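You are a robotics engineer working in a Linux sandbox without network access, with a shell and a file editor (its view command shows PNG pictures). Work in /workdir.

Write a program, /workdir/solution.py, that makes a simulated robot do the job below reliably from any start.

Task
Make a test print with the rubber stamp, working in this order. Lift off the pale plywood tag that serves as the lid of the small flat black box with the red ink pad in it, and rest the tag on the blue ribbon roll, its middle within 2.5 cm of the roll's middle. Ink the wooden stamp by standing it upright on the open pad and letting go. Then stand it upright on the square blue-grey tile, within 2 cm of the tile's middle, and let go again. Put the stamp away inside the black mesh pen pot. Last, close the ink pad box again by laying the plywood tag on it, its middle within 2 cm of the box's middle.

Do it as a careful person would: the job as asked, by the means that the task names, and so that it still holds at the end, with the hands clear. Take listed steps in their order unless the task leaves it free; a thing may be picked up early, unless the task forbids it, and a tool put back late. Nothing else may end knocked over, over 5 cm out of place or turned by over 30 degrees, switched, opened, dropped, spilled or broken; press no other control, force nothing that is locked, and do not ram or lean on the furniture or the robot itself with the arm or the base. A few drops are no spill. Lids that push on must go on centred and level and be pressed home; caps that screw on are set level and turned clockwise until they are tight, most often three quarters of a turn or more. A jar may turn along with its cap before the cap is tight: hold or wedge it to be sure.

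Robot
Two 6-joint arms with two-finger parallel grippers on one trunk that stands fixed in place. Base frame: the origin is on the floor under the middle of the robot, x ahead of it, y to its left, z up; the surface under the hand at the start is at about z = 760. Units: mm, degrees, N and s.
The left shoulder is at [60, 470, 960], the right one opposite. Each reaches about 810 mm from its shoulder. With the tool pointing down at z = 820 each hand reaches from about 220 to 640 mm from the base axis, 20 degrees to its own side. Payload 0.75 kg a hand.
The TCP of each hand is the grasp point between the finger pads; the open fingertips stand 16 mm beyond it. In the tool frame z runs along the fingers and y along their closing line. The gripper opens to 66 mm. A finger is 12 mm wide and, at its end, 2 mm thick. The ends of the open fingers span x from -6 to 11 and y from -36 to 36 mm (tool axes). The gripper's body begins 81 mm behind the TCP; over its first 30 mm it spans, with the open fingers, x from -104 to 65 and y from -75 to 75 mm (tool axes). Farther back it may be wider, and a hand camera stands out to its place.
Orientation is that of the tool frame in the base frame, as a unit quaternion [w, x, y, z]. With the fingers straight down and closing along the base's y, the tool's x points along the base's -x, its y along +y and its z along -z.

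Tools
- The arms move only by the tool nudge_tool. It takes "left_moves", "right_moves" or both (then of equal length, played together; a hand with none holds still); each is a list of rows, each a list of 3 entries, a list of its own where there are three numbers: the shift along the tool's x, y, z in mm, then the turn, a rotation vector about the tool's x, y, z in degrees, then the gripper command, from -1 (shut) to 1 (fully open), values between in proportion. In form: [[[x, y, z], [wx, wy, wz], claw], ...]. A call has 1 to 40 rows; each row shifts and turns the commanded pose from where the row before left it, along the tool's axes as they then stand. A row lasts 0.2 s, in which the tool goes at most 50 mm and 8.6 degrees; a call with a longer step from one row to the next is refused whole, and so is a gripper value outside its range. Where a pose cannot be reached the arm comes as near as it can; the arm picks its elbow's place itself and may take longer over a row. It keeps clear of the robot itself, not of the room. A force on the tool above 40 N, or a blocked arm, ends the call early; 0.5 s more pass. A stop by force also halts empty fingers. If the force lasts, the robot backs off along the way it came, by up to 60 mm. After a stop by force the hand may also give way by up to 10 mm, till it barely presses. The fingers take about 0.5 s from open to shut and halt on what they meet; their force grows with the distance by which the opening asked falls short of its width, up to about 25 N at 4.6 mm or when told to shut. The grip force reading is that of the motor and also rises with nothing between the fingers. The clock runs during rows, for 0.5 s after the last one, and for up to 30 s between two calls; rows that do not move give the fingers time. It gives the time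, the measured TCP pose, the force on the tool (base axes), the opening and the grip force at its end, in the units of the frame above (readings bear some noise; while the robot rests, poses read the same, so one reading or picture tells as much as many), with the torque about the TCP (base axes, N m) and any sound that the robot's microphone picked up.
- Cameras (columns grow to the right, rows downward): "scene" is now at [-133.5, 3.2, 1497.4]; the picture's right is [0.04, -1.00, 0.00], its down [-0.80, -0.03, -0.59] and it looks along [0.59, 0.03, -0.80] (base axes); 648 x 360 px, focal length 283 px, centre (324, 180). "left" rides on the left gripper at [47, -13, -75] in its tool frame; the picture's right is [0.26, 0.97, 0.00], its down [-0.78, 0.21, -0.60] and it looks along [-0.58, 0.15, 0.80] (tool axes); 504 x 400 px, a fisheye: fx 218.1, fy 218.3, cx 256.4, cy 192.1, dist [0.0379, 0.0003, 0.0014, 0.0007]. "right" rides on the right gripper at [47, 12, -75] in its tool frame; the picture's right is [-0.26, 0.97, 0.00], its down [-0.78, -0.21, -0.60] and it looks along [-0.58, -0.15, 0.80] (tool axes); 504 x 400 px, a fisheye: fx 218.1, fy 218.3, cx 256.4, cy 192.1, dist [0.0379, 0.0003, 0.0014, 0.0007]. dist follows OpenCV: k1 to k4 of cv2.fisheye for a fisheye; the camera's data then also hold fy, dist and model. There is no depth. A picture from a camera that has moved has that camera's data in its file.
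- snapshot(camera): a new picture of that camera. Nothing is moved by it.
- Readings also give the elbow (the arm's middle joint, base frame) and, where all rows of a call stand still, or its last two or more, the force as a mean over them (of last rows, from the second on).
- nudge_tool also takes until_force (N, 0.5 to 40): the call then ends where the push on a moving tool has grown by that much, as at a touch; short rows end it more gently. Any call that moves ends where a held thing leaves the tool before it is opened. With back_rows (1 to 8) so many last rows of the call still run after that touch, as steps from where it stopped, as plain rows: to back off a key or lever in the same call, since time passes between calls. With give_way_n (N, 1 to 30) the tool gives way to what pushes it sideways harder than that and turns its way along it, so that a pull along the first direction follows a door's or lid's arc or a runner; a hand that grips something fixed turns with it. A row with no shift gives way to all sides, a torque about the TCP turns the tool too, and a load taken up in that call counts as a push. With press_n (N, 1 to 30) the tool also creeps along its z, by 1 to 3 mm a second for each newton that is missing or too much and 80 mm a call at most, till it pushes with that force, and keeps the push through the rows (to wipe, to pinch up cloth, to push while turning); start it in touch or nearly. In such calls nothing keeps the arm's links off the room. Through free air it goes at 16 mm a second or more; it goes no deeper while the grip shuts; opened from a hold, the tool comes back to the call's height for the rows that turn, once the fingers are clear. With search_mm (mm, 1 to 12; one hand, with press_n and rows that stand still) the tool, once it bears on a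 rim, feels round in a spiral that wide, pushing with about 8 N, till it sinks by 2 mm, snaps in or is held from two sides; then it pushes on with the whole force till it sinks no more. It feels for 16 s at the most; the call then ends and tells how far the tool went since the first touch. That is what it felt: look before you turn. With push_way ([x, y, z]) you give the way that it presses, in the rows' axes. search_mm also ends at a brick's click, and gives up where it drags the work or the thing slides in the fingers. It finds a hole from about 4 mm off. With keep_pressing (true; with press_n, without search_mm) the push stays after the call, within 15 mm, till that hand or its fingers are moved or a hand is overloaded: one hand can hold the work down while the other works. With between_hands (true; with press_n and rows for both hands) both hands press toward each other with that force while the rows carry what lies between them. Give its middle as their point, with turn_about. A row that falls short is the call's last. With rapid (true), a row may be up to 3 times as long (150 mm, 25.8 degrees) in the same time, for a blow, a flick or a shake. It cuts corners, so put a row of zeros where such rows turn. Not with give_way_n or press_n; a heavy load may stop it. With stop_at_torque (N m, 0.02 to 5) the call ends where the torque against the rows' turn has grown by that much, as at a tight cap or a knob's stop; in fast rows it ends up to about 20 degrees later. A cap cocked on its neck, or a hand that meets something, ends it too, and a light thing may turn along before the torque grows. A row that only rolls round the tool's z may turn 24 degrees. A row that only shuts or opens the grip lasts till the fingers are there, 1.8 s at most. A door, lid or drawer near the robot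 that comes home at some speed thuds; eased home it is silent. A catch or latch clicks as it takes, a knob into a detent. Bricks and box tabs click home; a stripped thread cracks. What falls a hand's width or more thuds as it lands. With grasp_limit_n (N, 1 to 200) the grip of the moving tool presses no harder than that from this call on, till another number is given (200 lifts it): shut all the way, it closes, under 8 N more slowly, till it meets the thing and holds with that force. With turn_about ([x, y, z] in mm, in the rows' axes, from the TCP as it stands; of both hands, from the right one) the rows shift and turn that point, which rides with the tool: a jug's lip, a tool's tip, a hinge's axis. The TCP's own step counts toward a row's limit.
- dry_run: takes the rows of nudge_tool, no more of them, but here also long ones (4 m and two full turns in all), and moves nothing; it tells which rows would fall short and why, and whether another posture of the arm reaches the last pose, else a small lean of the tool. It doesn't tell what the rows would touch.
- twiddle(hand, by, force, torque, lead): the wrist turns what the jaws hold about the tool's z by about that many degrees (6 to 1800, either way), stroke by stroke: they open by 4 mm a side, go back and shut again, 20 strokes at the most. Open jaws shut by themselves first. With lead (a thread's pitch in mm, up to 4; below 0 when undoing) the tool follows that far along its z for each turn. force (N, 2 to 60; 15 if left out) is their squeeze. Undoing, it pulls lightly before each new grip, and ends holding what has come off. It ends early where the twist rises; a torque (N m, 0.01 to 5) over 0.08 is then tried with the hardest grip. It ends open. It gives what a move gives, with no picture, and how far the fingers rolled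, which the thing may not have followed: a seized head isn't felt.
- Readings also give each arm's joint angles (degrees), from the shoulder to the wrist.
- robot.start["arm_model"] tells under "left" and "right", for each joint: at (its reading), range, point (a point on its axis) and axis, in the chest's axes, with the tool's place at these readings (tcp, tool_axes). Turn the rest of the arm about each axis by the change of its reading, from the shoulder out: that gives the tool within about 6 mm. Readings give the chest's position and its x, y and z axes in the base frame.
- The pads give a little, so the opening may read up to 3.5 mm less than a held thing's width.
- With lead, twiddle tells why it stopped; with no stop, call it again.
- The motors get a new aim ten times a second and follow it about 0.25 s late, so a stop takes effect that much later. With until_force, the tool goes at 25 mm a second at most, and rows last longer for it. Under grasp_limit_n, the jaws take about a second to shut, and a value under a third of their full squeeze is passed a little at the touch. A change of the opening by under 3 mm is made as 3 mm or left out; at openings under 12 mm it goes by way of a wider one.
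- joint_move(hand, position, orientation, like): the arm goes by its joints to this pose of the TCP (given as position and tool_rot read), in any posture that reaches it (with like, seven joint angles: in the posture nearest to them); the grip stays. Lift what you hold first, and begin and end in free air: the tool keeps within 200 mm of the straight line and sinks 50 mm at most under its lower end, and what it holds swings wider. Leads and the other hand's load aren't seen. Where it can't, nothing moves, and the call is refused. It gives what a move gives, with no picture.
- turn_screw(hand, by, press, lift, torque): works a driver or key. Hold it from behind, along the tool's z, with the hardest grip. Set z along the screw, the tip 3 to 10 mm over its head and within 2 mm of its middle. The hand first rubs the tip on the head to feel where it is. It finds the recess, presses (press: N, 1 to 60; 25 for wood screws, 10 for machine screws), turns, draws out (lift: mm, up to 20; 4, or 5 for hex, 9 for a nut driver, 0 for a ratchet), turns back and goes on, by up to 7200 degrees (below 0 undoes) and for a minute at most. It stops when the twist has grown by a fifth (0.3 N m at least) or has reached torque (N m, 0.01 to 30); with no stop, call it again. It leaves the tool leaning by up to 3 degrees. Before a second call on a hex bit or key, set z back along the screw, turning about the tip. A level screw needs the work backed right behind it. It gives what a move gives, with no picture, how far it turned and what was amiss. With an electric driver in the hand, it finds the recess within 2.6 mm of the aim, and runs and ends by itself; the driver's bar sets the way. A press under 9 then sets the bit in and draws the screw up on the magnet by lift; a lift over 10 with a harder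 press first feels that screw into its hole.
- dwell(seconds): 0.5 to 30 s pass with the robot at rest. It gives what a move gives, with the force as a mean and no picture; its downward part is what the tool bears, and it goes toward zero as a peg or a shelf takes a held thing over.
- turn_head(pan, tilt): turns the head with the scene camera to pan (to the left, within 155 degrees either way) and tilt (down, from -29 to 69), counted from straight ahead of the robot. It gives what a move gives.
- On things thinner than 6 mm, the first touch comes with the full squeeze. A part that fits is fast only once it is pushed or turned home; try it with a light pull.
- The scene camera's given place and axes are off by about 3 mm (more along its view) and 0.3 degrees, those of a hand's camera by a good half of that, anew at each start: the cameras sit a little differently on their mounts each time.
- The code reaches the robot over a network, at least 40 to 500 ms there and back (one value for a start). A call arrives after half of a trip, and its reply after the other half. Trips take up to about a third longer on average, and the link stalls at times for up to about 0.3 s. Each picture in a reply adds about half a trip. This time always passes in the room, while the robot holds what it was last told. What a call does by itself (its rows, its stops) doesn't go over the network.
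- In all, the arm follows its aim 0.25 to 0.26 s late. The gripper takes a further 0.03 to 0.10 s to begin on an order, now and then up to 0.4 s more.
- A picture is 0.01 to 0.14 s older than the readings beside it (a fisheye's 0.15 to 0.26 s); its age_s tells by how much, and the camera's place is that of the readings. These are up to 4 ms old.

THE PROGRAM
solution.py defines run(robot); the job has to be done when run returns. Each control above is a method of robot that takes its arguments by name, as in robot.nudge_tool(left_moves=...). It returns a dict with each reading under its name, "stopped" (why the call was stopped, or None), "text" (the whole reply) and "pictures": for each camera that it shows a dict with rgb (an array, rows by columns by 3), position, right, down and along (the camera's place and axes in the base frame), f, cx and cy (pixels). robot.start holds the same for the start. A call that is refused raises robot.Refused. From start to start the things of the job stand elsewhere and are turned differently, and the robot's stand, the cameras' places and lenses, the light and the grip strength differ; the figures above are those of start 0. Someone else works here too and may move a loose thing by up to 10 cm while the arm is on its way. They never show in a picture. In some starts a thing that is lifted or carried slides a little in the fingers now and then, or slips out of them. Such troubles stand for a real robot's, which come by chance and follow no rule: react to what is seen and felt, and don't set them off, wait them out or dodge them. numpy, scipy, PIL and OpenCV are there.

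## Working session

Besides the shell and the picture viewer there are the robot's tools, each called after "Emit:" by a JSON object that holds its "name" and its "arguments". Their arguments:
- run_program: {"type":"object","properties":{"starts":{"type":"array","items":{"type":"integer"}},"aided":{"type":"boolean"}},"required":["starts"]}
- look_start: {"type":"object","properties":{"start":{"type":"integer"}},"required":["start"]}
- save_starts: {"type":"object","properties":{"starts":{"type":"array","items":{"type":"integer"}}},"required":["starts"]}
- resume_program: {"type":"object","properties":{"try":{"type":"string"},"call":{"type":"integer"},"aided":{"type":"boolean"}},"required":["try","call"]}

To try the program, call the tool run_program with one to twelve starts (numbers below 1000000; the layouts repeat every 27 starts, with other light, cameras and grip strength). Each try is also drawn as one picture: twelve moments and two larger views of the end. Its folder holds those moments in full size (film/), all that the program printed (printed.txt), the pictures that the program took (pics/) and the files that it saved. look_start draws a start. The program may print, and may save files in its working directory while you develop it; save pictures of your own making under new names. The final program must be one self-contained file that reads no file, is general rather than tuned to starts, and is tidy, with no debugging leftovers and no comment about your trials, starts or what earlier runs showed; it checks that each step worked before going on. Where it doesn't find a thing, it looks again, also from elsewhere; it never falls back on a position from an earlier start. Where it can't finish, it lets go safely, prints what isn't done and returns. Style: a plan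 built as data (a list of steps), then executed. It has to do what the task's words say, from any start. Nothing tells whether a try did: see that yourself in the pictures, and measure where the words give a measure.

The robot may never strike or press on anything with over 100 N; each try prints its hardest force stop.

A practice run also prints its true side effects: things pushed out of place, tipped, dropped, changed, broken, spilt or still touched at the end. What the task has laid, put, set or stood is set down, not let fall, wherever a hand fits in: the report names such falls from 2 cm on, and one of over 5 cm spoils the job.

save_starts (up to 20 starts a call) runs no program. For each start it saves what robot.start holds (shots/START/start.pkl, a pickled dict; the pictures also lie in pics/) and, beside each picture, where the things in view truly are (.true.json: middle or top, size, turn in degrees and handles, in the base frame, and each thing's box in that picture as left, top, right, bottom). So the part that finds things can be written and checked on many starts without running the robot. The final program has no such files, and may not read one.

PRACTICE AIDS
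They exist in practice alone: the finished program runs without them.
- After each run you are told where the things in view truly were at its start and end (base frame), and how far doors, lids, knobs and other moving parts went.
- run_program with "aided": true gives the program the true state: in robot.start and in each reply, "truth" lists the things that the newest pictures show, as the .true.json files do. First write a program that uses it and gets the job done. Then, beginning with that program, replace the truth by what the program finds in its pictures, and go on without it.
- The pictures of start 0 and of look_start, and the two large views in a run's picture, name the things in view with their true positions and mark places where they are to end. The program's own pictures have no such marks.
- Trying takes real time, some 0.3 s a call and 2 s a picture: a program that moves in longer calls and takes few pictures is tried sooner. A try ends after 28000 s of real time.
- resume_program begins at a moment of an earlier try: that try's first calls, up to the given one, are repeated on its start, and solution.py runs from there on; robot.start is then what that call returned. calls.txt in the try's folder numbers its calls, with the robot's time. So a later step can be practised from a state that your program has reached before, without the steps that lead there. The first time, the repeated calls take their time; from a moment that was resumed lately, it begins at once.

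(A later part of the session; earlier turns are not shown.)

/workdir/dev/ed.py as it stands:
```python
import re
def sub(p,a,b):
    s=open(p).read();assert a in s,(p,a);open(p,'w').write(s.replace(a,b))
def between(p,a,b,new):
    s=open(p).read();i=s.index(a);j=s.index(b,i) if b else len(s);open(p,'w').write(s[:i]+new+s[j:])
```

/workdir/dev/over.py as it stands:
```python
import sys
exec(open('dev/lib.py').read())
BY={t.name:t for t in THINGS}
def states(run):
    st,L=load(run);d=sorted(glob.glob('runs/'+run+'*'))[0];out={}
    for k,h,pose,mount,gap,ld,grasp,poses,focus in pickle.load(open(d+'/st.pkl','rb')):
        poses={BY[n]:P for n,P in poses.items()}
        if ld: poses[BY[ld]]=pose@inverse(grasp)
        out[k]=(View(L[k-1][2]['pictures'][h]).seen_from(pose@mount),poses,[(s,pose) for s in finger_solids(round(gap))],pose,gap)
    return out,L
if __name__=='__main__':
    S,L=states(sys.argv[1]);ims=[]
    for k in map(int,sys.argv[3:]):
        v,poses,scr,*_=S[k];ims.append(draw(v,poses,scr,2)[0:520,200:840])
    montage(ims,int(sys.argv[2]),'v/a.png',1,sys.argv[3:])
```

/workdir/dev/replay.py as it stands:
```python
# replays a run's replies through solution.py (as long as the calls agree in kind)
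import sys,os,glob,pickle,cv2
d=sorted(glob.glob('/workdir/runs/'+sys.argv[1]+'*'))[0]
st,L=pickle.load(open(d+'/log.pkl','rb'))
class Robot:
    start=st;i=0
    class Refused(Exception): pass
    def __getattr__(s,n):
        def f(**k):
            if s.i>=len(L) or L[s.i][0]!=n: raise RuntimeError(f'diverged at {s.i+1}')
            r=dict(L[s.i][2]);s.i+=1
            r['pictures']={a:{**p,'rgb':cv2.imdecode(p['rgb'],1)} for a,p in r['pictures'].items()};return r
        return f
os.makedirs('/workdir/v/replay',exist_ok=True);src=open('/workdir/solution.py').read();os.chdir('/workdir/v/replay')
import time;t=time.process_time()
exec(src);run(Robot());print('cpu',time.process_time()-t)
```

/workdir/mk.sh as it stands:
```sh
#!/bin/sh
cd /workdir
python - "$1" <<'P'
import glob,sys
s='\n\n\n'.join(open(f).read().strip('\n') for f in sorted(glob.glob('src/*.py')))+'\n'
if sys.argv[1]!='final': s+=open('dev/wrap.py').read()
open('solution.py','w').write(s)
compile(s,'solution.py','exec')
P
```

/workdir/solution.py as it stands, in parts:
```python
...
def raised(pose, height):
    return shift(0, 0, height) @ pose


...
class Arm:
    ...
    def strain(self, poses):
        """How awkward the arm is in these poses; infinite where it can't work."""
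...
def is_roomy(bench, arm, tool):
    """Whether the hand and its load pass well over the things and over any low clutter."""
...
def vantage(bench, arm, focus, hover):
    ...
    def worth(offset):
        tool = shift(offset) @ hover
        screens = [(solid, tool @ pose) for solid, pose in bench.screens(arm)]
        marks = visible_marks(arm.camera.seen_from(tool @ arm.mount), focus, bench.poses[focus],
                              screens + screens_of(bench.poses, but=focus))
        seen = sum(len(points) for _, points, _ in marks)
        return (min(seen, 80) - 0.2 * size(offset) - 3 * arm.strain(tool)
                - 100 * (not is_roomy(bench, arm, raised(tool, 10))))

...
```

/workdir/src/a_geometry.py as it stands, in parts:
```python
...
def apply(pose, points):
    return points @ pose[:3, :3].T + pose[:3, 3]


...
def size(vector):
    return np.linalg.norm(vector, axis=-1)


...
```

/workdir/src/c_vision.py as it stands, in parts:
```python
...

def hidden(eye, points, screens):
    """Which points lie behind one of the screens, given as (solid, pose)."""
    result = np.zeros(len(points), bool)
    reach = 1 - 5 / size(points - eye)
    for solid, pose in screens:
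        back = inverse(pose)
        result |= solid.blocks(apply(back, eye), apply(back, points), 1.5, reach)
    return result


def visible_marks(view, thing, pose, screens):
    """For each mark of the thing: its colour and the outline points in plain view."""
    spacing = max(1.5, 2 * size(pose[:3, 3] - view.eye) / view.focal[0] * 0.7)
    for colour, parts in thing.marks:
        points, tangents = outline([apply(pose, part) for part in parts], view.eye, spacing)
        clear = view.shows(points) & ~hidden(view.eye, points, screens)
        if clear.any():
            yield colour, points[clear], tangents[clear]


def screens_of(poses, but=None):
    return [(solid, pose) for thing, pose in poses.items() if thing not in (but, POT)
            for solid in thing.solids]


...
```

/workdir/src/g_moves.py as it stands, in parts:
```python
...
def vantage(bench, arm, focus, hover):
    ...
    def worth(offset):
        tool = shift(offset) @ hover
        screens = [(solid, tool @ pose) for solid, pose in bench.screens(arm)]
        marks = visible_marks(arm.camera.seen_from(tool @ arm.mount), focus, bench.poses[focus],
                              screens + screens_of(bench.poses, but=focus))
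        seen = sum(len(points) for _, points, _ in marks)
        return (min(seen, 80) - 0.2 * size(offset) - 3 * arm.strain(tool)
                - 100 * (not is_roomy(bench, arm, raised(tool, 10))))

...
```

View /workdir/v/a.png

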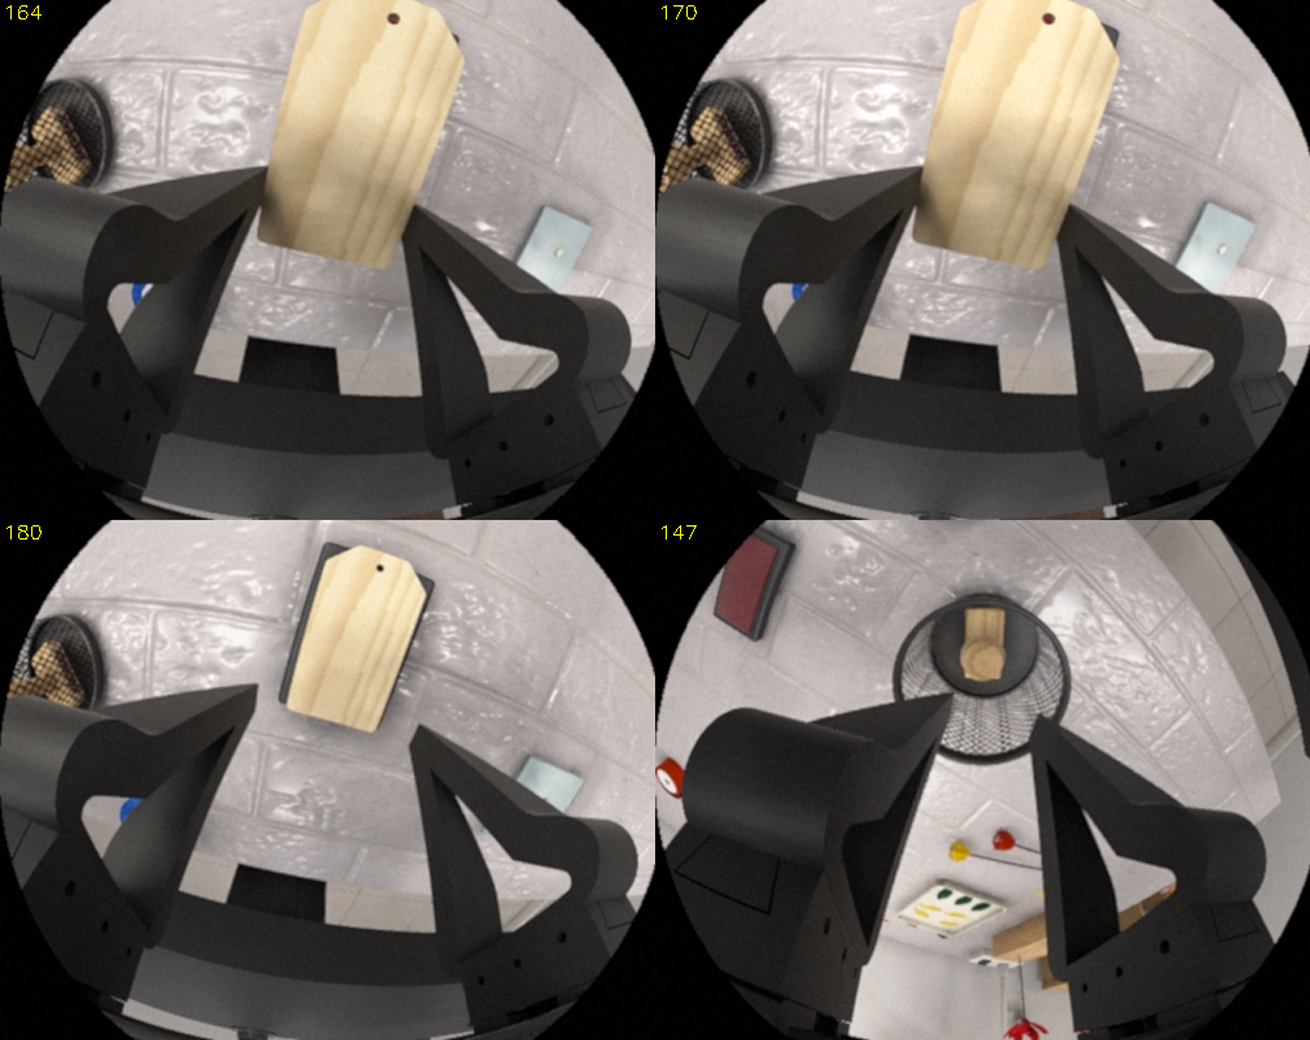

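```bash
cd /workdir && cp solution.py /tmp/sol_backup_ctx.py && cat > /tmp/dbgv.py <<'E'
import re
s=open('/workdir/solution.py').read()
s=s.replace('''        seen = sum(len(points) for _, points, _ in marks)
''','''        seen = sum(len(points) for _, points, _ in marks)
        print(focus.name,offset,seen,arm.strain(tool),is_roomy(bench, arm, raised(tool, 10)))
''')
open('/workdir/solution.py','w').write(s)
E
python /tmp/dbgv.py; python dev/replay.py 010_start101 | tail -42; cp /tmp/sol_backup_ctx.py solution.py
```

```text
pen pot [-70.   0.   0.] 83 0.14675953555897223 True
pen pot [-49.5 -49.5   0. ] 74 0.19917032615487784 True
pen pot [ -0. -70.   0.] 149 0.1396651972519524 True
pen pot [ 49.5 -49.5   0. ] 270 0.021954884949821434 True
Done: put the stamp into the pen pot
ink pad box [ 0. -0.  0.] 0 1.4562256491378966 True
ink pad box [35.  0.  0.] 0 3.951511123995782 True
ink pad box [24.7 24.7  0. ] 37 1.3776300776655372 True
ink pad box [ 0. 35.  0.] 111 1.3132860673096507 True
ink pad box [-24.7  24.7   0. ] 84 1.2525309114092738 True
ink pad box [-35.   0.   0.] 0 1.2129865567199203 True
ink pad box [-24.7 -24.7   0. ] 107 1.8719142908429334 True
ink pad box [ -0. -35.   0.] 135 inf True
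ink pad box [ 24.7 -24.7   0. ] 84 inf True
ink pad box [70.  0.  0.] 152 inf True
ink pad box [49.5 49.5  0. ] 143 1.4264137013829647 True
ink pad box [ 0. 70.  0.] 173 1.3486062073402707 True
ink pad box [-49.5  49.5   0. ] 150 1.2194803815487472 True
ink pad box [-70.   0.   0.] 0 1.137184271411278 True
ink pad box [-49.5 -49.5   0. ] 108 3.0762187246328825 True
ink pad box [ -0. -70.   0.] 296 inf True
ink pad box [ 49.5 -49.5   0. ] 143 inf True
Setback: the ink pad box is not where it was
ink pad box [ 0. -0.  0.] 0 1.6695502490249785 True
ink pad box [35.  0.  0.] 0 4.9547937695153506 True
ink pad box [24.7 24.7  0. ] 38 1.482529793074497 True
ink pad box [ 0. 35.  0.] 112 1.336696735423672 True
ink pad box [-24.7  24.7   0. ] 86 1.2768489879911593 True
ink pad box [-35.   0.   0.] 0 1.2381184103770746 True
ink pad box [-24.7 -24.7   0. ] 106 2.2832812383668832 True
ink pad box [ -0. -35.   0.] 133 inf True
ink pad box [ 24.7 -24.7   0. ] 80 inf True
ink pad box [70.  0.  0.] 151 inf True
ink pad box [49.5 49.5  0. ] 143 1.4753241027535473 True
ink pad box [ 0. 70.  0.] 179 1.3709153135869707 True
ink pad box [-49.5  49.5   0. ] 144 1.2440996490846354 True
ink pad box [-70.   0.   0.] 0 1.1633439394696783 True
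ink pad box [-49.5 -49.5   0. ] 108 3.8915046599466265 True
ink pad box [ -0. -70.   0.] 292 inf True
ink pad box [ 49.5 -49.5   0. ] 141 inf True
Done: close the box with the tag
cpu 20.651031746999998
```

```bash
cd /workdir && cat dev/rows.py; python dev/rows.py 010_start101 160 172; python dev/over.py 010_start101 2 170 180
```

```text
import sys
exec(open('dev/lib.py').read())
d=glob.glob('runs/'+sys.argv[1]+'*')[0]
st,L=pickle.load(open(d+'/log.pkl','rb'));a,b=int(sys.argv[2]),int(sys.argv[3])
aim={h:read_pose(st,h) for h in ('left','right')};prev=None
for i,(n,k,r) in enumerate(L,1):
    if n!='nudge_tool':
        if a<=i<=b: print(i,n,k)
        continue
    for h in aim:
        if h+'_moves' in k:
            old=aim[h]
            for t,w,c in k[h+'_moves']: aim[h]=aim[h]@shift(t)@turn(w)
            R=read_pose(r,h)
            if a<=i<=b: print(i,h[0],len(k[h+'_moves']),'daim',(aim[h]-old)[:3,3].round(1),'dread',(R-prev)[:3,3].round(1),'lead',twist_between(aim[h],R).round(1),'z',R[2,3],'gap',r[h+'_finger_gap'],'F',r[h+'_contact_force'],r['stopped'] or '')
            prev=R
            if r['stopped']: aim[h]=R
160 l 6 daim [ 1.1 -1.5  4.8] dread [-0.9  0.5 -0.3] lead [ 1.3  0.1  0.8  0.   0.  -0. ] z 801.3 gap 49.0 F [-0.5, -0.1, 1.6] 
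161 l 7 daim [ 0.3 -0.4 59.8] dread [-2.5  2.7 45.5] lead [ -1.6   3.2 -13.6   1.3   1.2  -0.1] z 846.8 gap 49.0 F [-2.0, 3.1, -9.7] 
162 l 40 daim [ 77.4 -78.3  29.3] dread [ 80.7 -79.4  44. ] lead [ 1.7  2.1  1.2 -0.   0.1  0.4] z 890.8 gap 49.0 F [-4.3, 7.0, 2.0] 
163 l 8 daim [  3.4  -3.5 -48. ] dread [  5.7  -7.1 -43.2] lead [ 4.  -1.6  6.  -0.2 -0.4  0. ] z 847.6 gap 49.0 F [5.4, -6.1, 6.2] 
164 snapshot {'camera': 'left'}
165 l 40 daim [-73.6 337.7 155.3] dread [-74.9 336.9 146.3] lead [ 2.8 -2.4 -3.  -0.5  0.3 -0.5] z 993.9 gap 49.0 F [12.1, -6.1, 1.4] 
166 l 9 daim [-7.6 34.1  9.8] dread [-6.9 36.2 10.1] lead [ 3.5 -0.3 -2.8 -0.7 -0.1 -0.4] z 1004.0 gap 49.0 F [12.9, -5.1, 2.2] 
167 snapshot {'camera': 'scene'}
168 l 40 daim [  76.7 -353.5 -112. ] dread [  75.7 -349.7 -108.3] lead [ 2.5  3.5  0.9 -0.1  0.   0.7] z 895.7 gap 49.0 F [-13.7, 20.2, -2.6] 
169 l 9 daim [  4.  -18.5 -53.6] dread [  4.8 -22.8 -48.8] lead [ 3.3 -0.8  5.7 -0.4 -0.3  0.2] z 846.9 gap 49.0 F [4.3, -5.6, 5.8] 
170 snapshot {'camera': 'left'}
171 l 6 daim [ 26.  -24.9  -1.5] dread [ 21.3 -24.4  -7.2] lead [-1.4 -0.3  0.  -0.1 -0.1 -0.3] z 839.7 gap 49.0 F [-19.6, 28.0, -0.7] 
172 l 5 daim [  1.2   0.3 -25. ] dread [  3.4  -2.1 -18.4] lead [ 0.8 -2.8  6.6 -0.5 -0.3 -0.2] z 821.3 gap 49.0 F [1.8, -4.5, 5.2] 
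```

```bash
cd /workdir && cat > /tmp/e.py <<'E'
exec(open('dev/ed.py').read())
sub('src/c_vision.py','def hidden(eye, points, screens):','def hidden(eye, points, screens, margin):')
sub('src/c_vision.py','apply(back, points), 1.5, reach)','apply(back, points), margin, reach)')
sub('src/c_vision.py','def visible_marks(view, thing, pose, screens):','def visible_marks(view, thing, pose, screens, margin=1.5):')
sub('src/c_vision.py','~hidden(view.eye, points, screens)','~hidden(view.eye, points, screens, margin)')
sub('src/g_moves.py','''                              screens + screens_of(bench.poses, but=focus))''','''                              screens + screens_of(bench.poses, but=focus), margin=6)''')
sub('src/g_moves.py','min(seen, 80) - 0.2 * size(offset)','min(seen, 100) - 0.25 * size(offset)')
E
python /tmp/e.py && ./mk.sh dev && python /tmp/dbgv.py; python dev/replay.py 010_start101 | tail -24; ./mk.sh dev
```

```text
ink pad box [-70.   0.   0.] 0 1.137184271411278 True
ink pad box [-49.5 -49.5   0. ] 95 3.0762187246328825 True
ink pad box [ -0. -70.   0.] 202 inf True
ink pad box [ 49.5 -49.5   0. ] 78 inf True
Setback: the ink pad box is not where it was
ink pad box [ 0. -0.  0.] 0 1.6695502490249785 True
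ink pad box [35.  0.  0.] 0 4.9547937695153506 True
ink pad box [24.7 24.7  0. ] 0 1.482529793074497 True
ink pad box [ 0. 35.  0.] 47 1.336696735423672 True
ink pad box [-24.7  24.7   0. ] 4 1.2768489879911593 True
ink pad box [-35.   0.   0.] 0 1.2381184103770746 True
ink pad box [-24.7 -24.7   0. ] 94 2.2832812383668832 True
ink pad box [ -0. -35.   0.] 106 inf True
ink pad box [ 24.7 -24.7   0. ] 56 inf True
ink pad box [70.  0.  0.] 118 inf True
ink pad box [49.5 49.5  0. ] 51 1.4753241027535473 True
ink pad box [ 0. 70.  0.] 141 1.3709153135869707 True
ink pad box [-49.5  49.5   0. ] 129 1.2440996490846354 True
ink pad box [-70.   0.   0.] 0 1.1633439394696783 True
ink pad box [-49.5 -49.5   0. ] 95 3.8915046599466265 True
ink pad box [ -0. -70.   0.] 199 inf True
ink pad box [ 49.5 -49.5   0. ] 75 inf True
Done: close the box with the tag
cpu 18.744230954000002
```

Emit:
{"name": "run_program", "arguments": {"starts": [200,201,202,203,204,205,206,207,208,209,210,211]}}

```text
start 200: the program ran to its end; ended at 261 s after 177 calls; force stops 0; side effects: none; picture: runs/011_start200/film.png
truly, at the start (base frame, mm): plywood gift tag middle [430.0, 0.0, 776.0], turned 0.0 degrees; ribbon roll middle [253.0, 60.0, 772.0], turned -84.0 degrees; rubber stamp middle [323.0, -88.0, 792.0], turned -90.0 degrees; ink pad middle [430.0, 0.0, 767.0], turned 0.0 degrees; drip tile middle [378.0, -198.0, 763.0], turned 84.0 degrees; pen pot middle [380.0, 207.0, 809.0], turned -139.0 degrees; ribbon end middle [272.0, 40.0, 773.0], its own corners [[256.0, 31.0, 760.0], [285.0, 53.0, 760.0], [285.0, 54.0, 785.0], [256.0, 31.0, 785.0]], 17% lying open; ribbon offcut middle [576.0, -249.0, 761.0], its own corners [[560.0, -239.0, 762.0],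 [565.0, -258.0, 762.0], [590.0, -253.0, 761.0], [588.0, -245.0, 761.0]], 100% lying open; sponge middle [545.0, -330.0, 776.0]
truly, at the end (base frame, mm): plywood gift tag middle [430.0, 2.0, 776.0], turned -3.0 degrees; ribbon roll middle [253.0, 60.0, 772.0], turned -84.0 degrees; rubber stamp middle [380.0, 206.0, 796.0], turned 6.0 degrees; ink pad middle [431.0, 5.0, 767.0], turned -3.0 degrees; drip tile middle [378.0, -198.0, 763.0], turned 84.0 degrees; pen pot middle [378.0, 208.0, 809.0], turned -138.0 degrees; flower heart middle [526.0, 429.0, 766.0], turned -7.0 degrees; sponge middle [545.0, -330.0, 776.0]; glued petal middle [601.0, 561.0, 954.0], its own corners [[598.0, 571.0, 948.0], [589.0, 559.0, 963.0], [603.0, 549.0, 963.0], [612.0, 562.0, 950.0]], 84% lying open; glued petal middle [589.0, 588.0, 954.0], its own corners [[596.0, 596.0, 949.0], [581.0, 597.0, 963.0], [579.0, 581.0, 962.0], [595.0, 579.0, 949.0]], 82% lying open; glued petal middle [597.0, 585.0, 965.0], its own corners [[600.0, 593.0, 958.0], [593.0, 593.0, 977.0], [593.0, 577.0, 977.0], [600.0, 577.0, 958.0]], 44% lying open; glued petal middle [615.0, 566.0, 966.0], its own corners [[607.0, 569.0, 958.0], [606.0, 563.0, 978.0], [623.0, 562.0, 979.0], [624.0, 568.0, 959.0]], 40% lying open; flower heart middle [566.0, 398.0, 766.0], turned 0.0 degrees; glued petal middle [605.0, 611.0, 954.0], its own corners [[615.0, 608.0, 949.0], [608.0, 623.0, 962.0], [593.0, 616.0, 962.0], [600.0, 601.0, 949.0]], 83% lying open; glued petal middle [616.0, 605.0, 966.0], its own corners [[625.0, 601.0, 959.0], [624.0, 608.0, 979.0], [607.0, 607.0, 978.0], [608.0, 601.0, 958.0]], 39% lying open; finished flower middle [621.0, 585.0, 868.0], turned -90.0 degrees
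Done: lift the tag off the box and rest it on the ribbon roll
Done: ink the stamp by standing it on the pad
Done: stand the stamp on the tile
Done: put the stamp into the pen pot
Done: close the box with the tag

start 201: the program ran to its end; ended at 270 s after 179 calls; force stops 0; side effects: none; picture: runs/011_start201/film.png
truly, at the start (base frame, mm): plywood gift tag middle [430.0, -150.0, 776.0], turned 0.0 degrees; ribbon roll middle [301.0, -107.0, 772.0], turned -50.0 degrees; rubber stamp middle [303.0, -206.0, 792.0], turned -90.0 degrees; ink pad middle [430.0, -150.0, 767.0], turned 0.0 degrees; drip tile middle [549.0, -226.0, 763.0], turned 70.0 degrees; pen pot middle [345.0, 127.0, 809.0], turned -5.0 degrees; flower heart middle [526.0, 279.0, 766.0], turned -7.0 degrees
truly, at the end (base frame, mm): plywood gift tag middle [428.0, -151.0, 776.0], turned 0.0 degrees; ribbon roll middle [300.0, -108.0, 772.0], turned -49.0 degrees; rubber stamp middle [342.0, 132.0, 796.0], turned -150.0 degrees; ink pad middle [429.0, -151.0, 767.0], turned 1.0 degrees; drip tile middle [549.0, -226.0, 763.0], turned 70.0 degrees; pen pot middle [343.0, 129.0, 809.0], turned -7.0 degrees; glued petal middle [597.0, 435.0, 965.0], its own corners [[600.0, 443.0, 958.0], [593.0, 443.0, 977.0], [593.0, 427.0, 977.0], [600.0, 427.0, 958.0]], 44% lying open; glued petal middle [605.0, 461.0, 954.0], its own corners [[615.0, 458.0, 949.0], [608.0, 473.0, 962.0], [593.0, 466.0, 962.0], [600.0, 451.0, 949.0]], 83% lying open; sponge middle [545.0, -480.0, 776.0]; finished flower middle [621.0, 435.0, 868.0], turned -90.0 degrees; glued petal middle [636.0, 435.0, 967.0], its own corners [[633.0, 427.0, 959.0], [639.0, 427.0, 979.0], [638.0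, 443.0, 979.0], [633.0, 443.0, 959.0]], 38% lying open; ribbon offcut middle [576.0, -399.0, 761.0], its own corners [[560.0, -389.0, 762.0], [565.0, -408.0, 762.0], [590.0, -403.0, 761.0], [588.0, -395.0, 761.0]], 100% lying open; flower heart middle [526.0, 279.0, 766.0], turned -7.0 degrees; ribbon end middle [328.0, -114.0, 773.0], its own corners [[319.0, -130.0, 760.0], [331.0, -95.0, 760.0], [330.0, -95.0, 785.0], [319.0, -130.0, 785.0]], 18% lying open; flower heart middle [566.0, 248.0, 766.0], turned 0.0 degrees; hot glue stick middle [658.0, -495.0, 767.0], turned 0.0 degrees
Done: lift the tag off the box and rest it on the ribbon roll
Done: ink the stamp by standing it on the pad
Done: stand the stamp on the tile
Done: put the stamp into the pen pot
Done: close the box with the tag

start 202: the program ran to its end; ended at 290 s after 176 calls; force stops 0; side effects: none; picture: runs/011_start202/film.png
truly, at the start (base frame, mm): plywood gift tag middle [430.0, 50.0, 776.0], turned 0.0 degrees; ribbon roll middle [307.0, 105.0, 772.0], turned -57.0 degrees; rubber stamp middle [378.0, -145.0, 792.0], turned -90.0 degrees; ink pad middle [430.0, 50.0, 767.0], turned 0.0 degrees; drip tile middle [506.0, -103.0, 763.0], turned -120.0 degrees; pen pot middle [440.0, 281.0, 809.0], turned -135.0 degrees; ribbon end middle [333.0, 96.0, 773.0], its own corners [[323.0, 80.0, 760.0], [339.0, 114.0, 760.0], [339.0, 114.0, 785.0], [323.0, 80.0, 785.0]], 16% lying open; ribbon offcut middle [576.0, -198.0, 761.0], its own corners [[560.0, -188.0, 762.0], [566.0, -208.0, 762.0], [590.0, -203.0, 761.0], [588.0, -195.0, 761.0]], 100% lying open; sponge middle [545.0, -280.0, 776.0]; ribbon flower middle [618.0, 244.0, 775.0], turned -90.0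 degrees
truly, at the end (base frame, mm): plywood gift tag middle [429.0, 51.0, 776.0], turned -2.0 degrees; ribbon roll middle [307.0, 105.0, 772.0], turned -57.0 degrees; rubber stamp middle [438.0, 284.0, 796.0], turned 21.0 degrees; ink pad middle [429.0, 52.0, 767.0], turned -2.0 degrees; drip tile middle [505.0, -103.0, 763.0], turned -120.0 degrees; pen pot middle [438.0, 282.0, 809.0], turned -136.0 degrees; flower heart middle [526.0, 479.0, 766.0], turned -7.0 degrees; sponge middle [545.0, -280.0, 776.0]; flower heart middle [566.0, 448.0, 766.0], turned 0.0 degrees; ribbon end middle [333.0, 96.0, 773.0], its own corners [[323.0, 80.0, 760.0], [339.0, 113.0, 760.0], [339.0, 114.0, 785.0], [323.0, 80.0, 785.0]], 16% lying open; finished flower middle [621.0, 635.0, 868.0], turned -90.0 degrees; glued petal middle [636.0, 635.0, 967.0], its own corners [[633.0, 627.0, 959.0], [639.0, 627.0, 979.0], [638.0, 643.0, 979.0], [633.0, 643.0, 959.0]], 38% lying open; hot glue stick middle [658.0, -295.0, 767.0], turned 0.0 degrees; ribbon flower middle [618.0, 244.0, 775.0], turned -90.0 degrees
truly, parts that move: lamp head turns from 0 (shut) to 55 (open) degrees: 0 at the start, 0 to 0 on the way, 0 at the end
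Done: lift the tag off the box and rest it on the ribbon roll
Done: ink the stamp by standing it on the pad
Done: stand the stamp on the tile
Done: put the stamp into the pen pot
Done: close the box with the tag

start 203: the program ran to its end; ended at 283 s after 182 calls; force stops 0; side effects: none; picture: runs/011_start203/film.png
truly, at the start (base frame, mm): plywood gift tag middle [430.0, -50.0, 776.0], turned 0.0 degrees; ribbon roll middle [269.0, 87.0, 772.0], turned 150.0 degrees; rubber stamp middle [267.0, -93.0, 792.0], turned -90.0 degrees; ink pad middle [430.0, -50.0, 767.0], turned 0.0 degrees; drip tile middle [485.0, -227.0, 763.0], turned 154.0 degrees; pen pot middle [379.0, 76.0, 809.0], turned -48.0 degrees; ribbon end middle [241.0, 83.0, 773.0], its own corners [[244.0, 102.0, 760.0], [244.0, 65.0, 760.0], [245.0, 65.0, 785.0], [244.0, 102.0, 785.0]], 18% lying open; flower heart middle [526.0, 379.0, 766.0], turned -7.0 degrees; sponge middle [545.0, -380.0, 776.0]; flower heart middle [566.0, 348.0, 766.0], turned 0.0 degrees; ribbon offcut middle [576.0, -298.0, 761.0], its own corners [[560.0, -288.0, 762.0], [566.0, -308.0, 762.0], [590.0, -303.0, 761.0], [588.0, -295.0, 761.0]], 100% lying open; ribbon flower middle [618.0, 144.0, 775.0], turned -90.0 degrees
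truly, at the end (base frame, mm): plywood gift tag middle [428.0, -57.0, 776.0], turned 0.0 degrees; ribbon roll middle [270.0, 86.0, 772.0], turned 152.0 degrees; rubber stamp middle [377.0, 81.0, 796.0], turned -117.0 degrees; ink pad middle [428.0, -58.0, 767.0], turned 1.0 degrees; drip tile middle [486.0, -227.0, 763.0], turned 155.0 degrees; pen pot middle [379.0, 77.0, 809.0], turned -47.0 degrees; flower heart middle [526.0, 379.0, 766.0], turned -7.0 degrees; sponge middle [545.0, -380.0, 776.0]; flower heart middle [566.0, 348.0, 766.0], turned 0.0 degrees; finished flower middle [621.0, 535.0, 868.0], turned -90.0 degrees; glued petal middle [636.0, 535.0, 967.0], its own corners [[633.0, 527.0, 959.0], [639.0, 527.0, 979.0], [638.0, 543.0, 979.0], [633.0, 543.0, 959.0]], 38% lying open; ribbon offcut middle [576.0, -298.0, 761.0], its own corners [[560.0, -288.0, 762.0], [566.0, -308.0, 762.0], [590.0, -303.0, 761.0], [588.0, -295.0, 761.0]], 100% lying open; ribbon end middle [242.0, 81.0, 773.0], its own corners [[244.0, 100.0, 760.0], [246.0, 63.0, 760.0], [246.0, 63.0, 785.0], [244.0, 100.0, 785.0]], 16% lying open; ribbon offcut middle [611.0, 444.0, 761.0], its own corners [[614.0, 461.0, 762.0], [602.0, 453.0, 762.0], [610.0, 429.0, 761.0], [615.0, 432.0, 761.0]], 100% lying open; hot glue stick middle [658.0, -395.0, 767.0], turned 0.0 degrees; hot glue stick middle [672.0, -395.0, 767.0], turned 0.0 degrees
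truly, parts that move: lamp head turns from 0 (shut) to 55 (open) degrees: 0 at the start, 0 to 0 on the way, 0 at the end
Done: lift the tag off the box and rest it on the ribbon roll
Done: ink the stamp by standing it on the pad
Done: stand the stamp on the tile
Done: put the stamp into the pen pot
Done: close the box with the tag

start 204: the program ran to its end; ended at 262 s after 176 calls; force stops 0; side effects: none; picture: runs/011_start204/film.png
truly, at the start (base frame, mm): plywood gift tag middle [430.0, 50.0, 776.0], turned 0.0 degrees; ribbon roll middle [309.0, 88.0, 772.0], turned 63.0 degrees; rubber stamp middle [362.0, -133.0, 792.0], turned -90.0 degrees; ink pad middle [430.0, 50.0, 767.0], turned 0.0 degrees; drip tile middle [533.0, 4.0, 763.0], turned -86.0 degrees; pen pot middle [432.0, 315.0, 809.0], turned -56.0 degrees; ribbon end middle [303.0, 115.0, 773.0], its own corners [[322.0, 114.0, 760.0], [285.0, 111.0, 760.0], [285.0, 111.0, 785.0], [322.0, 114.0, 785.0]], 16% lying open; flower heart middle [526.0, 479.0, 766.0], turned -7.0 degrees; ribbon flower middle [618.0, 244.0, 775.0], turned -90.0 degrees; flower heart middle [566.0, 448.0, 766.0], turned 0.0 degrees; lamp head middle [762.0, 337.0, 1133.0], turned to 0.0 degrees (shut 0.0, open 55.0); ribbon petal middle [675.0, 161.0, 762.0], its own corners [[674.0, 173.0, 761.0], [667.0, 156.0, 762.0], [678.0, 153.0, 761.0], [684.0, 166.0, 761.0]], 100% lying open; ribbon petal middle [697.0, 165.0, 762.0], its own corners [[684.0, 171.0, 760.0], [695.0, 155.0, 762.0], [708.0, 159.0, 766.0], [695.0, 178.0, 763.0]], 100% lying open
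truly, at the end (base frame, mm): plywood gift tag middle [430.0, 52.0, 776.0], turned -2.0 degrees; ribbon roll middle [309.0, 87.0, 772.0], turned 64.0 degrees; rubber stamp middle [431.0, 316.0, 796.0], turned 55.0 degrees; ink pad middle [429.0, 52.0, 767.0], turned 0.0 degrees; drip tile middle [533.0, 4.0, 763.0], turned -86.0 degrees; pen pot middle [430.0, 315.0, 809.0], turned -56.0 degrees; sponge middle [545.0, -280.0, 776.0]; ribbon end middle [303.0, 114.0, 773.0], its own corners [[322.0, 113.0, 760.0], [285.0, 109.0, 760.0], [285.0, 109.0, 785.0], [322.0, 113.0, 785.0]], 14% lying open; flower heart middle [566.0, 448.0, 766.0], turned 0.0 degrees; hot glue stick middle [658.0, -295.0, 767.0], turned 0.0 degrees; ribbon flower middle [618.0, 244.0, 775.0], turned -90.0 degrees
truly, parts that move: lamp head turns from 0 (shut) to 55 (open) degrees: 0 at the start, 0 to 0 on the way, 0 at the end
Done: lift the tag off the box and rest it on the ribbon roll
Done: ink the stamp by standing it on the pad
Done: stand the stamp on the tile
Done: put the stamp into the pen pot
Done: close the box with the tag

start 205: the program ran to its end; ended at 272 s after 177 calls; force stops 0; side effects: none; picture: runs/011_start205/film.png
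truly, at the start (base frame, mm): plywood gift tag middle [430.0, -50.0, 776.0], turned 0.0 degrees; ribbon roll middle [329.0, 55.0, 772.0], turned -51.0 degrees; rubber stamp middle [322.0, -202.0, 792.0], turned -90.0 degrees; ink pad middle [430.0, -50.0, 767.0], turned 0.0 degrees; drip tile middle [423.0, -227.0, 763.0], turned -77.0 degrees; pen pot middle [451.0, 182.0, 809.0], turned -143.0 degrees; ribbon end middle [356.0, 49.0, 773.0], its own corners [[347.0, 32.0, 760.0], [360.0, 67.0, 760.0], [360.0, 67.0, 785.0], [347.0, 32.0, 785.0]], 16% lying open; ribbon offcut middle [576.0, -299.0, 761.0], its own corners [[560.0, -289.0, 762.0], [565.0, -308.0, 762.0], [590.0, -303.0, 761.0], [588.0, -295.0, 761.0]], 100% lying open; sponge middle [545.0, -380.0, 776.0]
truly, at the end (base frame, mm): plywood gift tag middle [431.0, -54.0, 776.0], turned 1.0 degrees; ribbon roll middle [329.0, 52.0, 772.0], turned -51.0 degrees; rubber stamp middle [449.0, 186.0, 796.0], turned 30.0 degrees; ink pad middle [430.0, -55.0, 767.0], turned 3.0 degrees; drip tile middle [423.0, -227.0, 763.0], turned -77.0 degrees; pen pot middle [449.0, 183.0, 809.0], turned -144.0 degrees; flower heart middle [526.0, 379.0, 766.0], turned -7.0 degrees; sponge middle [545.0, -380.0, 776.0]; flower heart middle [566.0, 348.0, 766.0], turned 0.0 degrees; finished flower middle [621.0, 535.0, 868.0], turned -90.0 degrees; ribbon offcut middle [576.0, -299.0, 761.0], its own corners [[560.0, -289.0, 762.0], [565.0, -308.0, 762.0], [590.0, -303.0, 761.0], [588.0, -295.0, 761.0]], 100% lying open; ribbon end middle [356.0, 46.0, 773.0], its own corners [[347.0, 30.0, 760.0], [360.0, 64.0, 760.0], [360.0, 64.0, 785.0], [347.0, 30.0, 785.0]], 16% lying open; hot glue stick middle [658.0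, -395.0, 767.0], turned 0.0 degrees
Done: lift the tag off the box and rest it on the ribbon roll
Done: ink the stamp by standing it on the pad
Done: stand the stamp on the tile
Done: put the stamp into the pen pot
Done: close the box with the tag

start 206: the program ran to its end; ended at 260 s after 177 calls; force stops 0; side effects: none; picture: runs/011_start206/film.png
truly, at the start (base frame, mm): plywood gift tag middle [430.0, -50.0, 776.0], turned 0.0 degrees; ribbon roll middle [300.0, -49.0, 772.0], turned 170.0 degrees; rubber stamp middle [333.0, -207.0, 792.0], turned -90.0 degrees; ink pad middle [430.0, -50.0, 767.0], turned 0.0 degrees; drip tile middle [585.0, -229.0, 763.0], turned 36.0 degrees; pen pot middle [374.0, 156.0, 809.0], turned -166.0 degrees; ribbon end middle [275.0, -62.0, 773.0], its own corners [[271.0, -44.0, 760.0], [284.0, -78.0, 760.0], [285.0, -78.0, 785.0], [271.0, -44.0, 785.0]], 16% lying open; sponge middle [545.0, -380.0, 776.0]; ribbon offcut middle [576.0, -298.0, 761.0], its own corners [[560.0, -288.0, 762.0], [566.0, -308.0, 762.0], [590.0, -303.0, 761.0], [588.0, -295.0, 761.0]], 100% lying open; hot glue stick middle [658.0, -395.0, 767.0], turned 0.0 degrees; hot glue stick middle [672.0, -395.0, 767.0], turned 0.0 degrees; glue stick tray middle [680.0, -395.0, 768.0], turned -90.0 degrees; ribbon flower middle [618.0, 144.0, 775.0], turned -90.0 degrees; hot glue stick middle [686.0, -395.0, 767.0], turned 0.0 degrees; hot glue stick middle [700.0, -395.0, 767.0], turned 0.0 degrees; flower heart middle [526.0, 379.0, 766.0], turned -7.0 degrees
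truly, at the end (base frame, mm): plywood gift tag middle [430.0, -52.0, 776.0], turned 1.0 degrees; ribbon roll middle [302.0, -51.0, 772.0], turned 172.0 degrees; rubber stamp middle [372.0, 157.0, 796.0], turned 70.0 degrees; ink pad middle [429.0, -50.0, 767.0], turned 1.0 degrees; drip tile middle [584.0, -229.0, 763.0], turned 36.0 degrees; pen pot middle [373.0, 158.0, 809.0], turned -166.0 degrees; flower heart middle [526.0, 379.0, 766.0], turned -7.0 degrees; sponge middle [545.0, -380.0, 776.0]; glued petal middle [626.0, 509.0, 955.0], its own corners [[616.0, 512.0, 950.0], [621.0, 497.0, 964.0], [637.0, 503.0, 965.0], [632.0, 518.0, 951.0]], 81% lying open; finished flower middle [621.0, 535.0, 868.0], turned -90.0 degrees; glued petal middle [636.0, 535.0, 967.0], its own corners [[633.0, 527.0, 959.0], [639.0, 527.0, 979.0], [638.0, 543.0, 979.0], [633.0, 543.0, 959.0]], 38% lying open; flower heart middle [566.0, 348.0, 766.0], turned 0.0 degrees; glued petal middle [645.0, 531.0, 956.0], its own corners [[637.0, 524.0, 950.0], [652.0, 522.0, 965.0], [654.0, 538.0, 966.0], [640.0, 540.0, 950.0]], 78% lying open; ribbon offcut middle [576.0, -298.0, 761.0], its own corners [[560.0, -288.0, 762.0], [566.0, -308.0, 762.0], [590.0, -303.0, 761.0], [588.0, -295.0, 761.0]], 100% lying open; ribbon end middle [278.0, -65.0, 773.0], its own corners [[273.0, -47.0, 760.0], [287.0, -81.0, 760.0], [288.0, -81.0, 785.0], [273.0, -47.0, 785.0]], 18% lying open; hot glue stick middle [658.0, -395.0, 767.0], turned 0.0 degrees
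truly, parts that move: lamp head turns from 0 (shut) to 55 (open) degrees: 0 at the start, 0 to 0 on the way, 0 at the end
Done: lift the tag off the box and rest it on the ribbon roll
Done: ink the stamp by standing it on the pad
Done: stand the stamp on the tile
Done: put the stamp into the pen pot
Done: close the box with the tag

start 207: the program ran to its end; ended at 266 s after 173 calls; force stops 0; side effects: none; picture: runs/011_start207/film.png
truly, at the start (base frame, mm): plywood gift tag middle [430.0, 0.0, 776.0], turned 0.0 degrees; ribbon roll middle [301.0, 67.0, 772.0], turned -12.0 degrees; rubber stamp middle [363.0, -166.0, 792.0], turned -90.0 degrees; ink pad middle [430.0, 0.0, 767.0], turned 0.0 degrees; drip tile middle [461.0, -168.0, 763.0], turned 38.0 degrees; pen pot middle [377.0, 277.0, 809.0], turned -172.0 degrees; ribbon end middle [326.0, 79.0, 773.0], its own corners [[329.0, 61.0, 760.0], [318.0, 96.0, 760.0], [317.0, 95.0, 785.0], [329.0, 61.0, 785.0]], 15% lying open; sponge middle [545.0, -330.0, 776.0]; ribbon offcut middle [576.0, -249.0, 761.0], its own corners [[560.0, -239.0, 762.0], [565.0, -258.0, 762.0], [590.0, -253.0, 761.0], [588.0, -245.0, 761.0]], 100% lying open; flower heart middle [526.0, 429.0, 766.0], turned -7.0 degrees; flower heart middle [566.0, 398.0, 766.0], turned 0.0 degrees; ribbon flower middle [618.0, 194.0, 775.0], turned -90.0 degrees; lamp head middle [762.0, 287.0, 1133.0], turned to 0.0 degrees (shut 0.0, open 55.0); hot glue stick middle [658.0, -345.0, 767.0], turned 0.0 degrees; ribbon petal middle [675.0, 111.0, 762.0], its own corners [[674.0, 123.0, 761.0], [667.0, 105.0, 762.0], [679.0, 103.0, 761.0], [684.0, 116.0, 761.0]], 100% lying open; hot glue stick middle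 [672.0, -345.0, 767.0], turned 0.0 degrees
truly, at the end (base frame, mm): plywood gift tag middle [427.0, 5.0, 776.0], turned -3.0 degrees; ribbon roll middle [301.0, 67.0, 772.0], turned -12.0 degrees; rubber stamp middle [377.0, 277.0, 796.0], turned 23.0 degrees; ink pad middle [428.0, 7.0, 767.0], turned -3.0 degrees; drip tile middle [462.0, -169.0, 763.0], turned 38.0 degrees; pen pot middle [375.0, 277.0, 809.0], turned -172.0 degrees; flower heart middle [526.0, 429.0, 766.0], turned -7.0 degrees; sponge middle [545.0, -330.0, 776.0]; flower heart middle [566.0, 398.0, 766.0], turned 0.0 degrees; ribbon end middle [326.0, 79.0, 773.0], its own corners [[329.0, 61.0, 760.0], [318.0, 96.0, 760.0], [317.0, 96.0, 785.0], [329.0, 61.0, 785.0]], 16% lying open; hot glue stick middle [658.0, -345.0, 767.0], turned 0.0 degrees; hot glue stick middle [672.0, -345.0, 767.0], turned 0.0 degrees; glue stick tray middle [680.0, -345.0, 768.0], turned -90.0 degrees
truly, parts that move: lamp head turns from 0 (shut) to 55 (open) degrees: 0 at the start, 0 to 0 on the way, 0 at the end
Done: lift the tag off the box and rest it on the ribbon roll
Done: ink the stamp by standing it on the pad
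Done: stand the stamp on the tile
Done: put the stamp into the pen pot
Done: close the box with the tag

start 208: the program ran to its end; ended at 265 s after 176 calls; force stops 0; side effects: none; picture: runs/011_start208/film.png
truly, at the start (base frame, mm): plywood gift tag middle [430.0, 0.0, 776.0], turned 0.0 degrees; ribbon roll middle [322.0, 58.0, 772.0], turned -73.0 degrees; rubber stamp middle [338.0, -57.0, 792.0], turned -90.0 degrees; ink pad middle [430.0, 0.0, 767.0], turned 0.0 degrees; drip tile middle [391.0, -260.0, 763.0], turned 53.0 degrees; pen pot middle [441.0, 184.0, 809.0], turned 47.0 degrees; ribbon end middle [345.0, 42.0, 773.0], its own corners [[331.0, 30.0, 760.0], [355.0, 57.0, 760.0], [355.0, 58.0, 785.0], [331.0, 30.0, 785.0]], 17% lying open; ribbon offcut middle [576.0, -249.0, 761.0], its own corners [[560.0, -239.0, 762.0], [565.0, -258.0, 762.0], [590.0, -253.0, 761.0], [588.0, -245.0, 761.0]], 100% lying open; sponge middle [545.0, -330.0, 776.0]; ribbon flower middle [618.0, 194.0, 775.0], turned -90.0 degrees; flower heart middle [526.0, 429.0, 766.0], turned -7.0 degrees; flower heart middle [566.0, 398.0, 766.0], turned 0.0 degrees
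truly, at the end (base frame, mm): plywood gift tag middle [431.0, 3.0, 776.0], turned -2.0 degrees; ribbon roll middle [323.0, 59.0, 772.0], turned -73.0 degrees; rubber stamp middle [435.0, 188.0, 796.0], turned 32.0 degrees; ink pad middle [430.0, 3.0, 767.0], turned -3.0 degrees; drip tile middle [392.0, -259.0, 763.0], turned 54.0 degrees; pen pot middle [440.0, 185.0, 809.0], turned 47.0 degrees; flower heart middle [526.0, 429.0, 766.0], turned -7.0 degrees; sponge middle [545.0, -330.0, 776.0]; flower heart middle [566.0, 398.0, 766.0], turned 0.0 degrees; finished flower middle [621.0, 585.0, 868.0], turned -90.0 degrees; ribbon end middle [345.0, 43.0, 773.0], its own corners [[331.0, 31.0, 760.0], [356.0, 58.0, 760.0], [355.0, 58.0, 785.0], [331.0, 31.0, 785.0]], 18% lying open; hot glue stick middle [658.0, -345.0, 767.0], turned 0.0 degrees
Done: lift the tag off the box and rest it on the ribbon roll
Done: ink the stamp by standing it on the pad
Done: stand the stamp on the tile
Done: put the stamp into the pen pot
Done: close the box with the tag

start 209: the program ran to its end; ended at 299 s after 177 calls; force stops 0; side effects: none; picture: runs/011_start209/film.png
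truly, at the start (base frame, mm): plywood gift tag middle [430.0, 0.0, 776.0], turned 0.0 degrees; ribbon roll middle [273.0, 117.0, 772.0], turned 146.0 degrees; rubber stamp middle [331.0, -84.0, 792.0], turned -90.0 degrees; ink pad middle [430.0, 0.0, 767.0], turned 0.0 degrees; drip tile middle [360.0, -177.0, 763.0], turned 179.0 degrees; pen pot middle [378.0, 203.0, 809.0], turned -169.0 degrees; ribbon end middle [245.0, 115.0, 773.0], its own corners [[249.0, 133.0, 760.0], [247.0, 96.0, 760.0], [248.0, 96.0, 785.0], [249.0, 133.0, 785.0]], 15% lying open; flower heart middle [526.0, 429.0, 766.0], turned -7.0 degrees; ribbon flower middle [618.0, 194.0, 775.0], turned -90.0 degrees; flower heart middle [566.0, 398.0, 766.0], turned 0.0 degrees
truly, at the end (base frame, mm): plywood gift tag middle [429.0, -2.0, 776.0], turned -3.0 degrees; ribbon roll middle [273.0, 117.0, 772.0], turned 146.0 degrees; rubber stamp middle [376.0, 205.0, 796.0], turned -109.0 degrees; ink pad middle [430.0, 1.0, 767.0], turned -3.0 degrees; drip tile middle [361.0, -177.0, 763.0], turned 179.0 degrees; pen pot middle [376.0, 206.0, 809.0], turned -168.0 degrees; flower heart middle [526.0, 429.0, 766.0], turned -7.0 degrees; sponge middle [545.0, -330.0, 776.0]; glued petal middle [589.0, 588.0, 954.0], its own corners [[596.0, 596.0, 949.0], [581.0, 597.0, 963.0], [579.0, 581.0, 962.0], [595.0, 579.0, 949.0]], 82% lying open; flower heart middle [566.0, 398.0, 766.0], turned 0.0 degrees; ribbon end middle [245.0, 115.0, 773.0], its own corners [[249.0, 133.0, 760.0], [247.0, 96.0, 760.0], [247.0, 96.0, 785.0], [249.0, 133.0, 785.0]], 15% lying open; glued petal middle [605.0, 611.0, 954.0], its own corners [[615.0, 608.0, 949.0], [608.0, 623.0, 962.0], [593.0, 616.0,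 962.0], [600.0, 601.0, 949.0]], 83% lying open; glue gun plug middle [570.0, -650.0, 803.0], turned -90.0 degrees; hot glue stick middle [658.0, -345.0, 767.0], turned 0.0 degrees; hot glue stick middle [672.0, -345.0, 767.0], turned 0.0 degrees
truly, parts that move: lamp head turns from 0 (shut) to 55 (open) degrees: 0 at the start, 0 to 0 on the way, 0 at the end
Done: lift the tag off the box and rest it on the ribbon roll
Done: ink the stamp by standing it on the pad
Done: stand the stamp on the tile
Done: put the stamp into the pen pot
Done: close the box with the tag

start 210: the program ran to its end; ended at 280 s after 177 calls; force stops 0; side effects: none; picture: runs/011_start210/film.png
truly, at the start (base frame, mm): plywood gift tag middle [430.0, 50.0, 776.0], turned 0.0 degrees; ribbon roll middle [279.0, 50.0, 772.0], turned -20.0 degrees; rubber stamp middle [364.0, -124.0, 792.0], turned -90.0 degrees; ink pad middle [430.0, 50.0, 767.0], turned 0.0 degrees; drip tile middle [558.0, 0.0, 763.0], turned -101.0 degrees; pen pot middle [359.0, 270.0, 809.0], turned 145.0 degrees; ribbon end middle [306.0, 58.0, 773.0], its own corners [[306.0, 40.0, 760.0], [300.0, 76.0, 760.0], [299.0, 76.0, 785.0], [306.0, 40.0, 785.0]], 16% lying open; sponge middle [545.0, -280.0, 776.0]
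truly, at the end (base frame, mm): plywood gift tag middle [429.0, 55.0, 776.0], turned -2.0 degrees; ribbon roll middle [279.0, 51.0, 772.0], turned -20.0 degrees; rubber stamp middle [358.0, 270.0, 796.0], turned 4.0 degrees; ink pad middle [427.0, 57.0, 767.0], turned -3.0 degrees; drip tile middle [558.0, 1.0, 763.0], turned -101.0 degrees; pen pot middle [357.0, 270.0, 809.0], turned 146.0 degrees; flower heart middle [526.0, 479.0, 766.0], turned -7.0 degrees; sponge middle [545.0, -280.0, 776.0]; flower heart middle [566.0, 448.0, 766.0], turned 0.0 degrees; ribbon end middle [306.0, 59.0, 773.0], its own corners [[306.0, 41.0, 760.0], [300.0, 77.0, 760.0], [299.0, 77.0, 785.0], [306.0, 41.0, 785.0]], 17% lying open; glued petal middle [636.0, 635.0, 967.0], its own corners [[633.0, 627.0, 959.0], [639.0, 627.0, 979.0], [638.0, 643.0, 979.0], [633.0, 643.0, 959.0]], 38% lying open; ribbon flower middle [618.0, 244.0, 775.0], turned -90.0 degrees
Done: lift the tag off the box and rest it on the ribbon roll
Done: ink the stamp by standing it on the pad
Done: stand the stamp on the tile
Done: put the stamp into the pen pot
Done: close the box with the tag

start 211: the program ran to its end; ended at 288 s after 179 calls; force stops 0; side effects: none; picture: runs/011_start211/film.png
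truly, at the start (base frame, mm): plywood gift tag middle [430.0, -50.0, 776.0], turned 0.0 degrees; ribbon roll middle [259.0, -30.0, 772.0], turned -26.0 degrees; rubber stamp middle [345.0, -117.0, 792.0], turned -90.0 degrees; ink pad middle [430.0, -50.0, 767.0], turned 0.0 degrees; drip tile middle [355.0, -252.0, 763.0], turned -103.0 degrees; pen pot middle [415.0, 78.0, 809.0], turned -49.0 degrees; ribbon end middle [286.0, -24.0, 773.0], its own corners [[285.0, -43.0, 760.0], [282.0, -6.0, 760.0], [282.0, -6.0, 785.0], [285.0, -43.0, 785.0]], 18% lying open; ribbon offcut middle [576.0, -299.0, 761.0], its own corners [[560.0, -289.0, 762.0], [565.0, -308.0, 762.0], [590.0, -303.0, 761.0], [588.0, -295.0, 761.0]], 100% lying open; sponge middle [545.0, -380.0, 776.0]; ribbon flower middle [618.0, 144.0, 775.0], turned -90.0 degrees; flower heart middle [526.0, 379.0, 766.0], turned -7.0 degrees; flower heart middle [566.0, 348.0, 766.0], turned 0.0 degrees; ribbon petal middle [675.0, 61.0, 762.0], its own corners [[674.0, 73.0, 761.0], [667.0, 55.0, 762.0], [679.0, 53.0, 761.0], [684.0, 66.0, 761.0]], 100% lying open; hot glue stick middle [658.0, -395.0, 767.0], turned 0.0 degrees; ribbon petal middle [697.0, 65.0, 762.0], its own corners [[684.0, 70.0, 760.0], [695.0, 55.0, 762.0], [708.0, 59.0, 766.0], [695.0, 78.0, 763.0]], 100% lying open
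truly, at the end (base frame, mm): plywood gift tag middle [429.0, -54.0, 776.0], turned 1.0 degrees; ribbon roll middle [259.0, -31.0, 772.0], turned -26.0 degrees; rubber stamp middle [414.0, 82.0, 796.0], turned -149.0 degrees; ink pad middle [430.0, -56.0, 767.0], turned 2.0 degrees; drip tile middle [355.0, -252.0, 763.0], turned -103.0 degrees; pen pot middle [414.0, 79.0, 809.0], turned -50.0 degrees; sponge middle [545.0, -380.0, 776.0]; flower heart middle [526.0, 379.0, 766.0], turned -7.0 degrees; finished flower middle [621.0, 535.0, 868.0], turned -90.0 degrees; flower heart middle [566.0, 348.0, 766.0], turned 0.0 degrees; hot glue stick middle [658.0, -395.0, 767.0], turned 0.0 degrees; glue gun plug middle [570.0, -700.0, 803.0], turned -90.0 degrees; hot glue stick middle [672.0, -395.0, 767.0], turned 0.0 degrees
Done: lift the tag off the box and rest it on the ribbon roll
Done: ink the stamp by standing it on the pad
Done: stand the stamp on the tile
Done: put the stamp into the pen pot
Done: close the box with the tag
```

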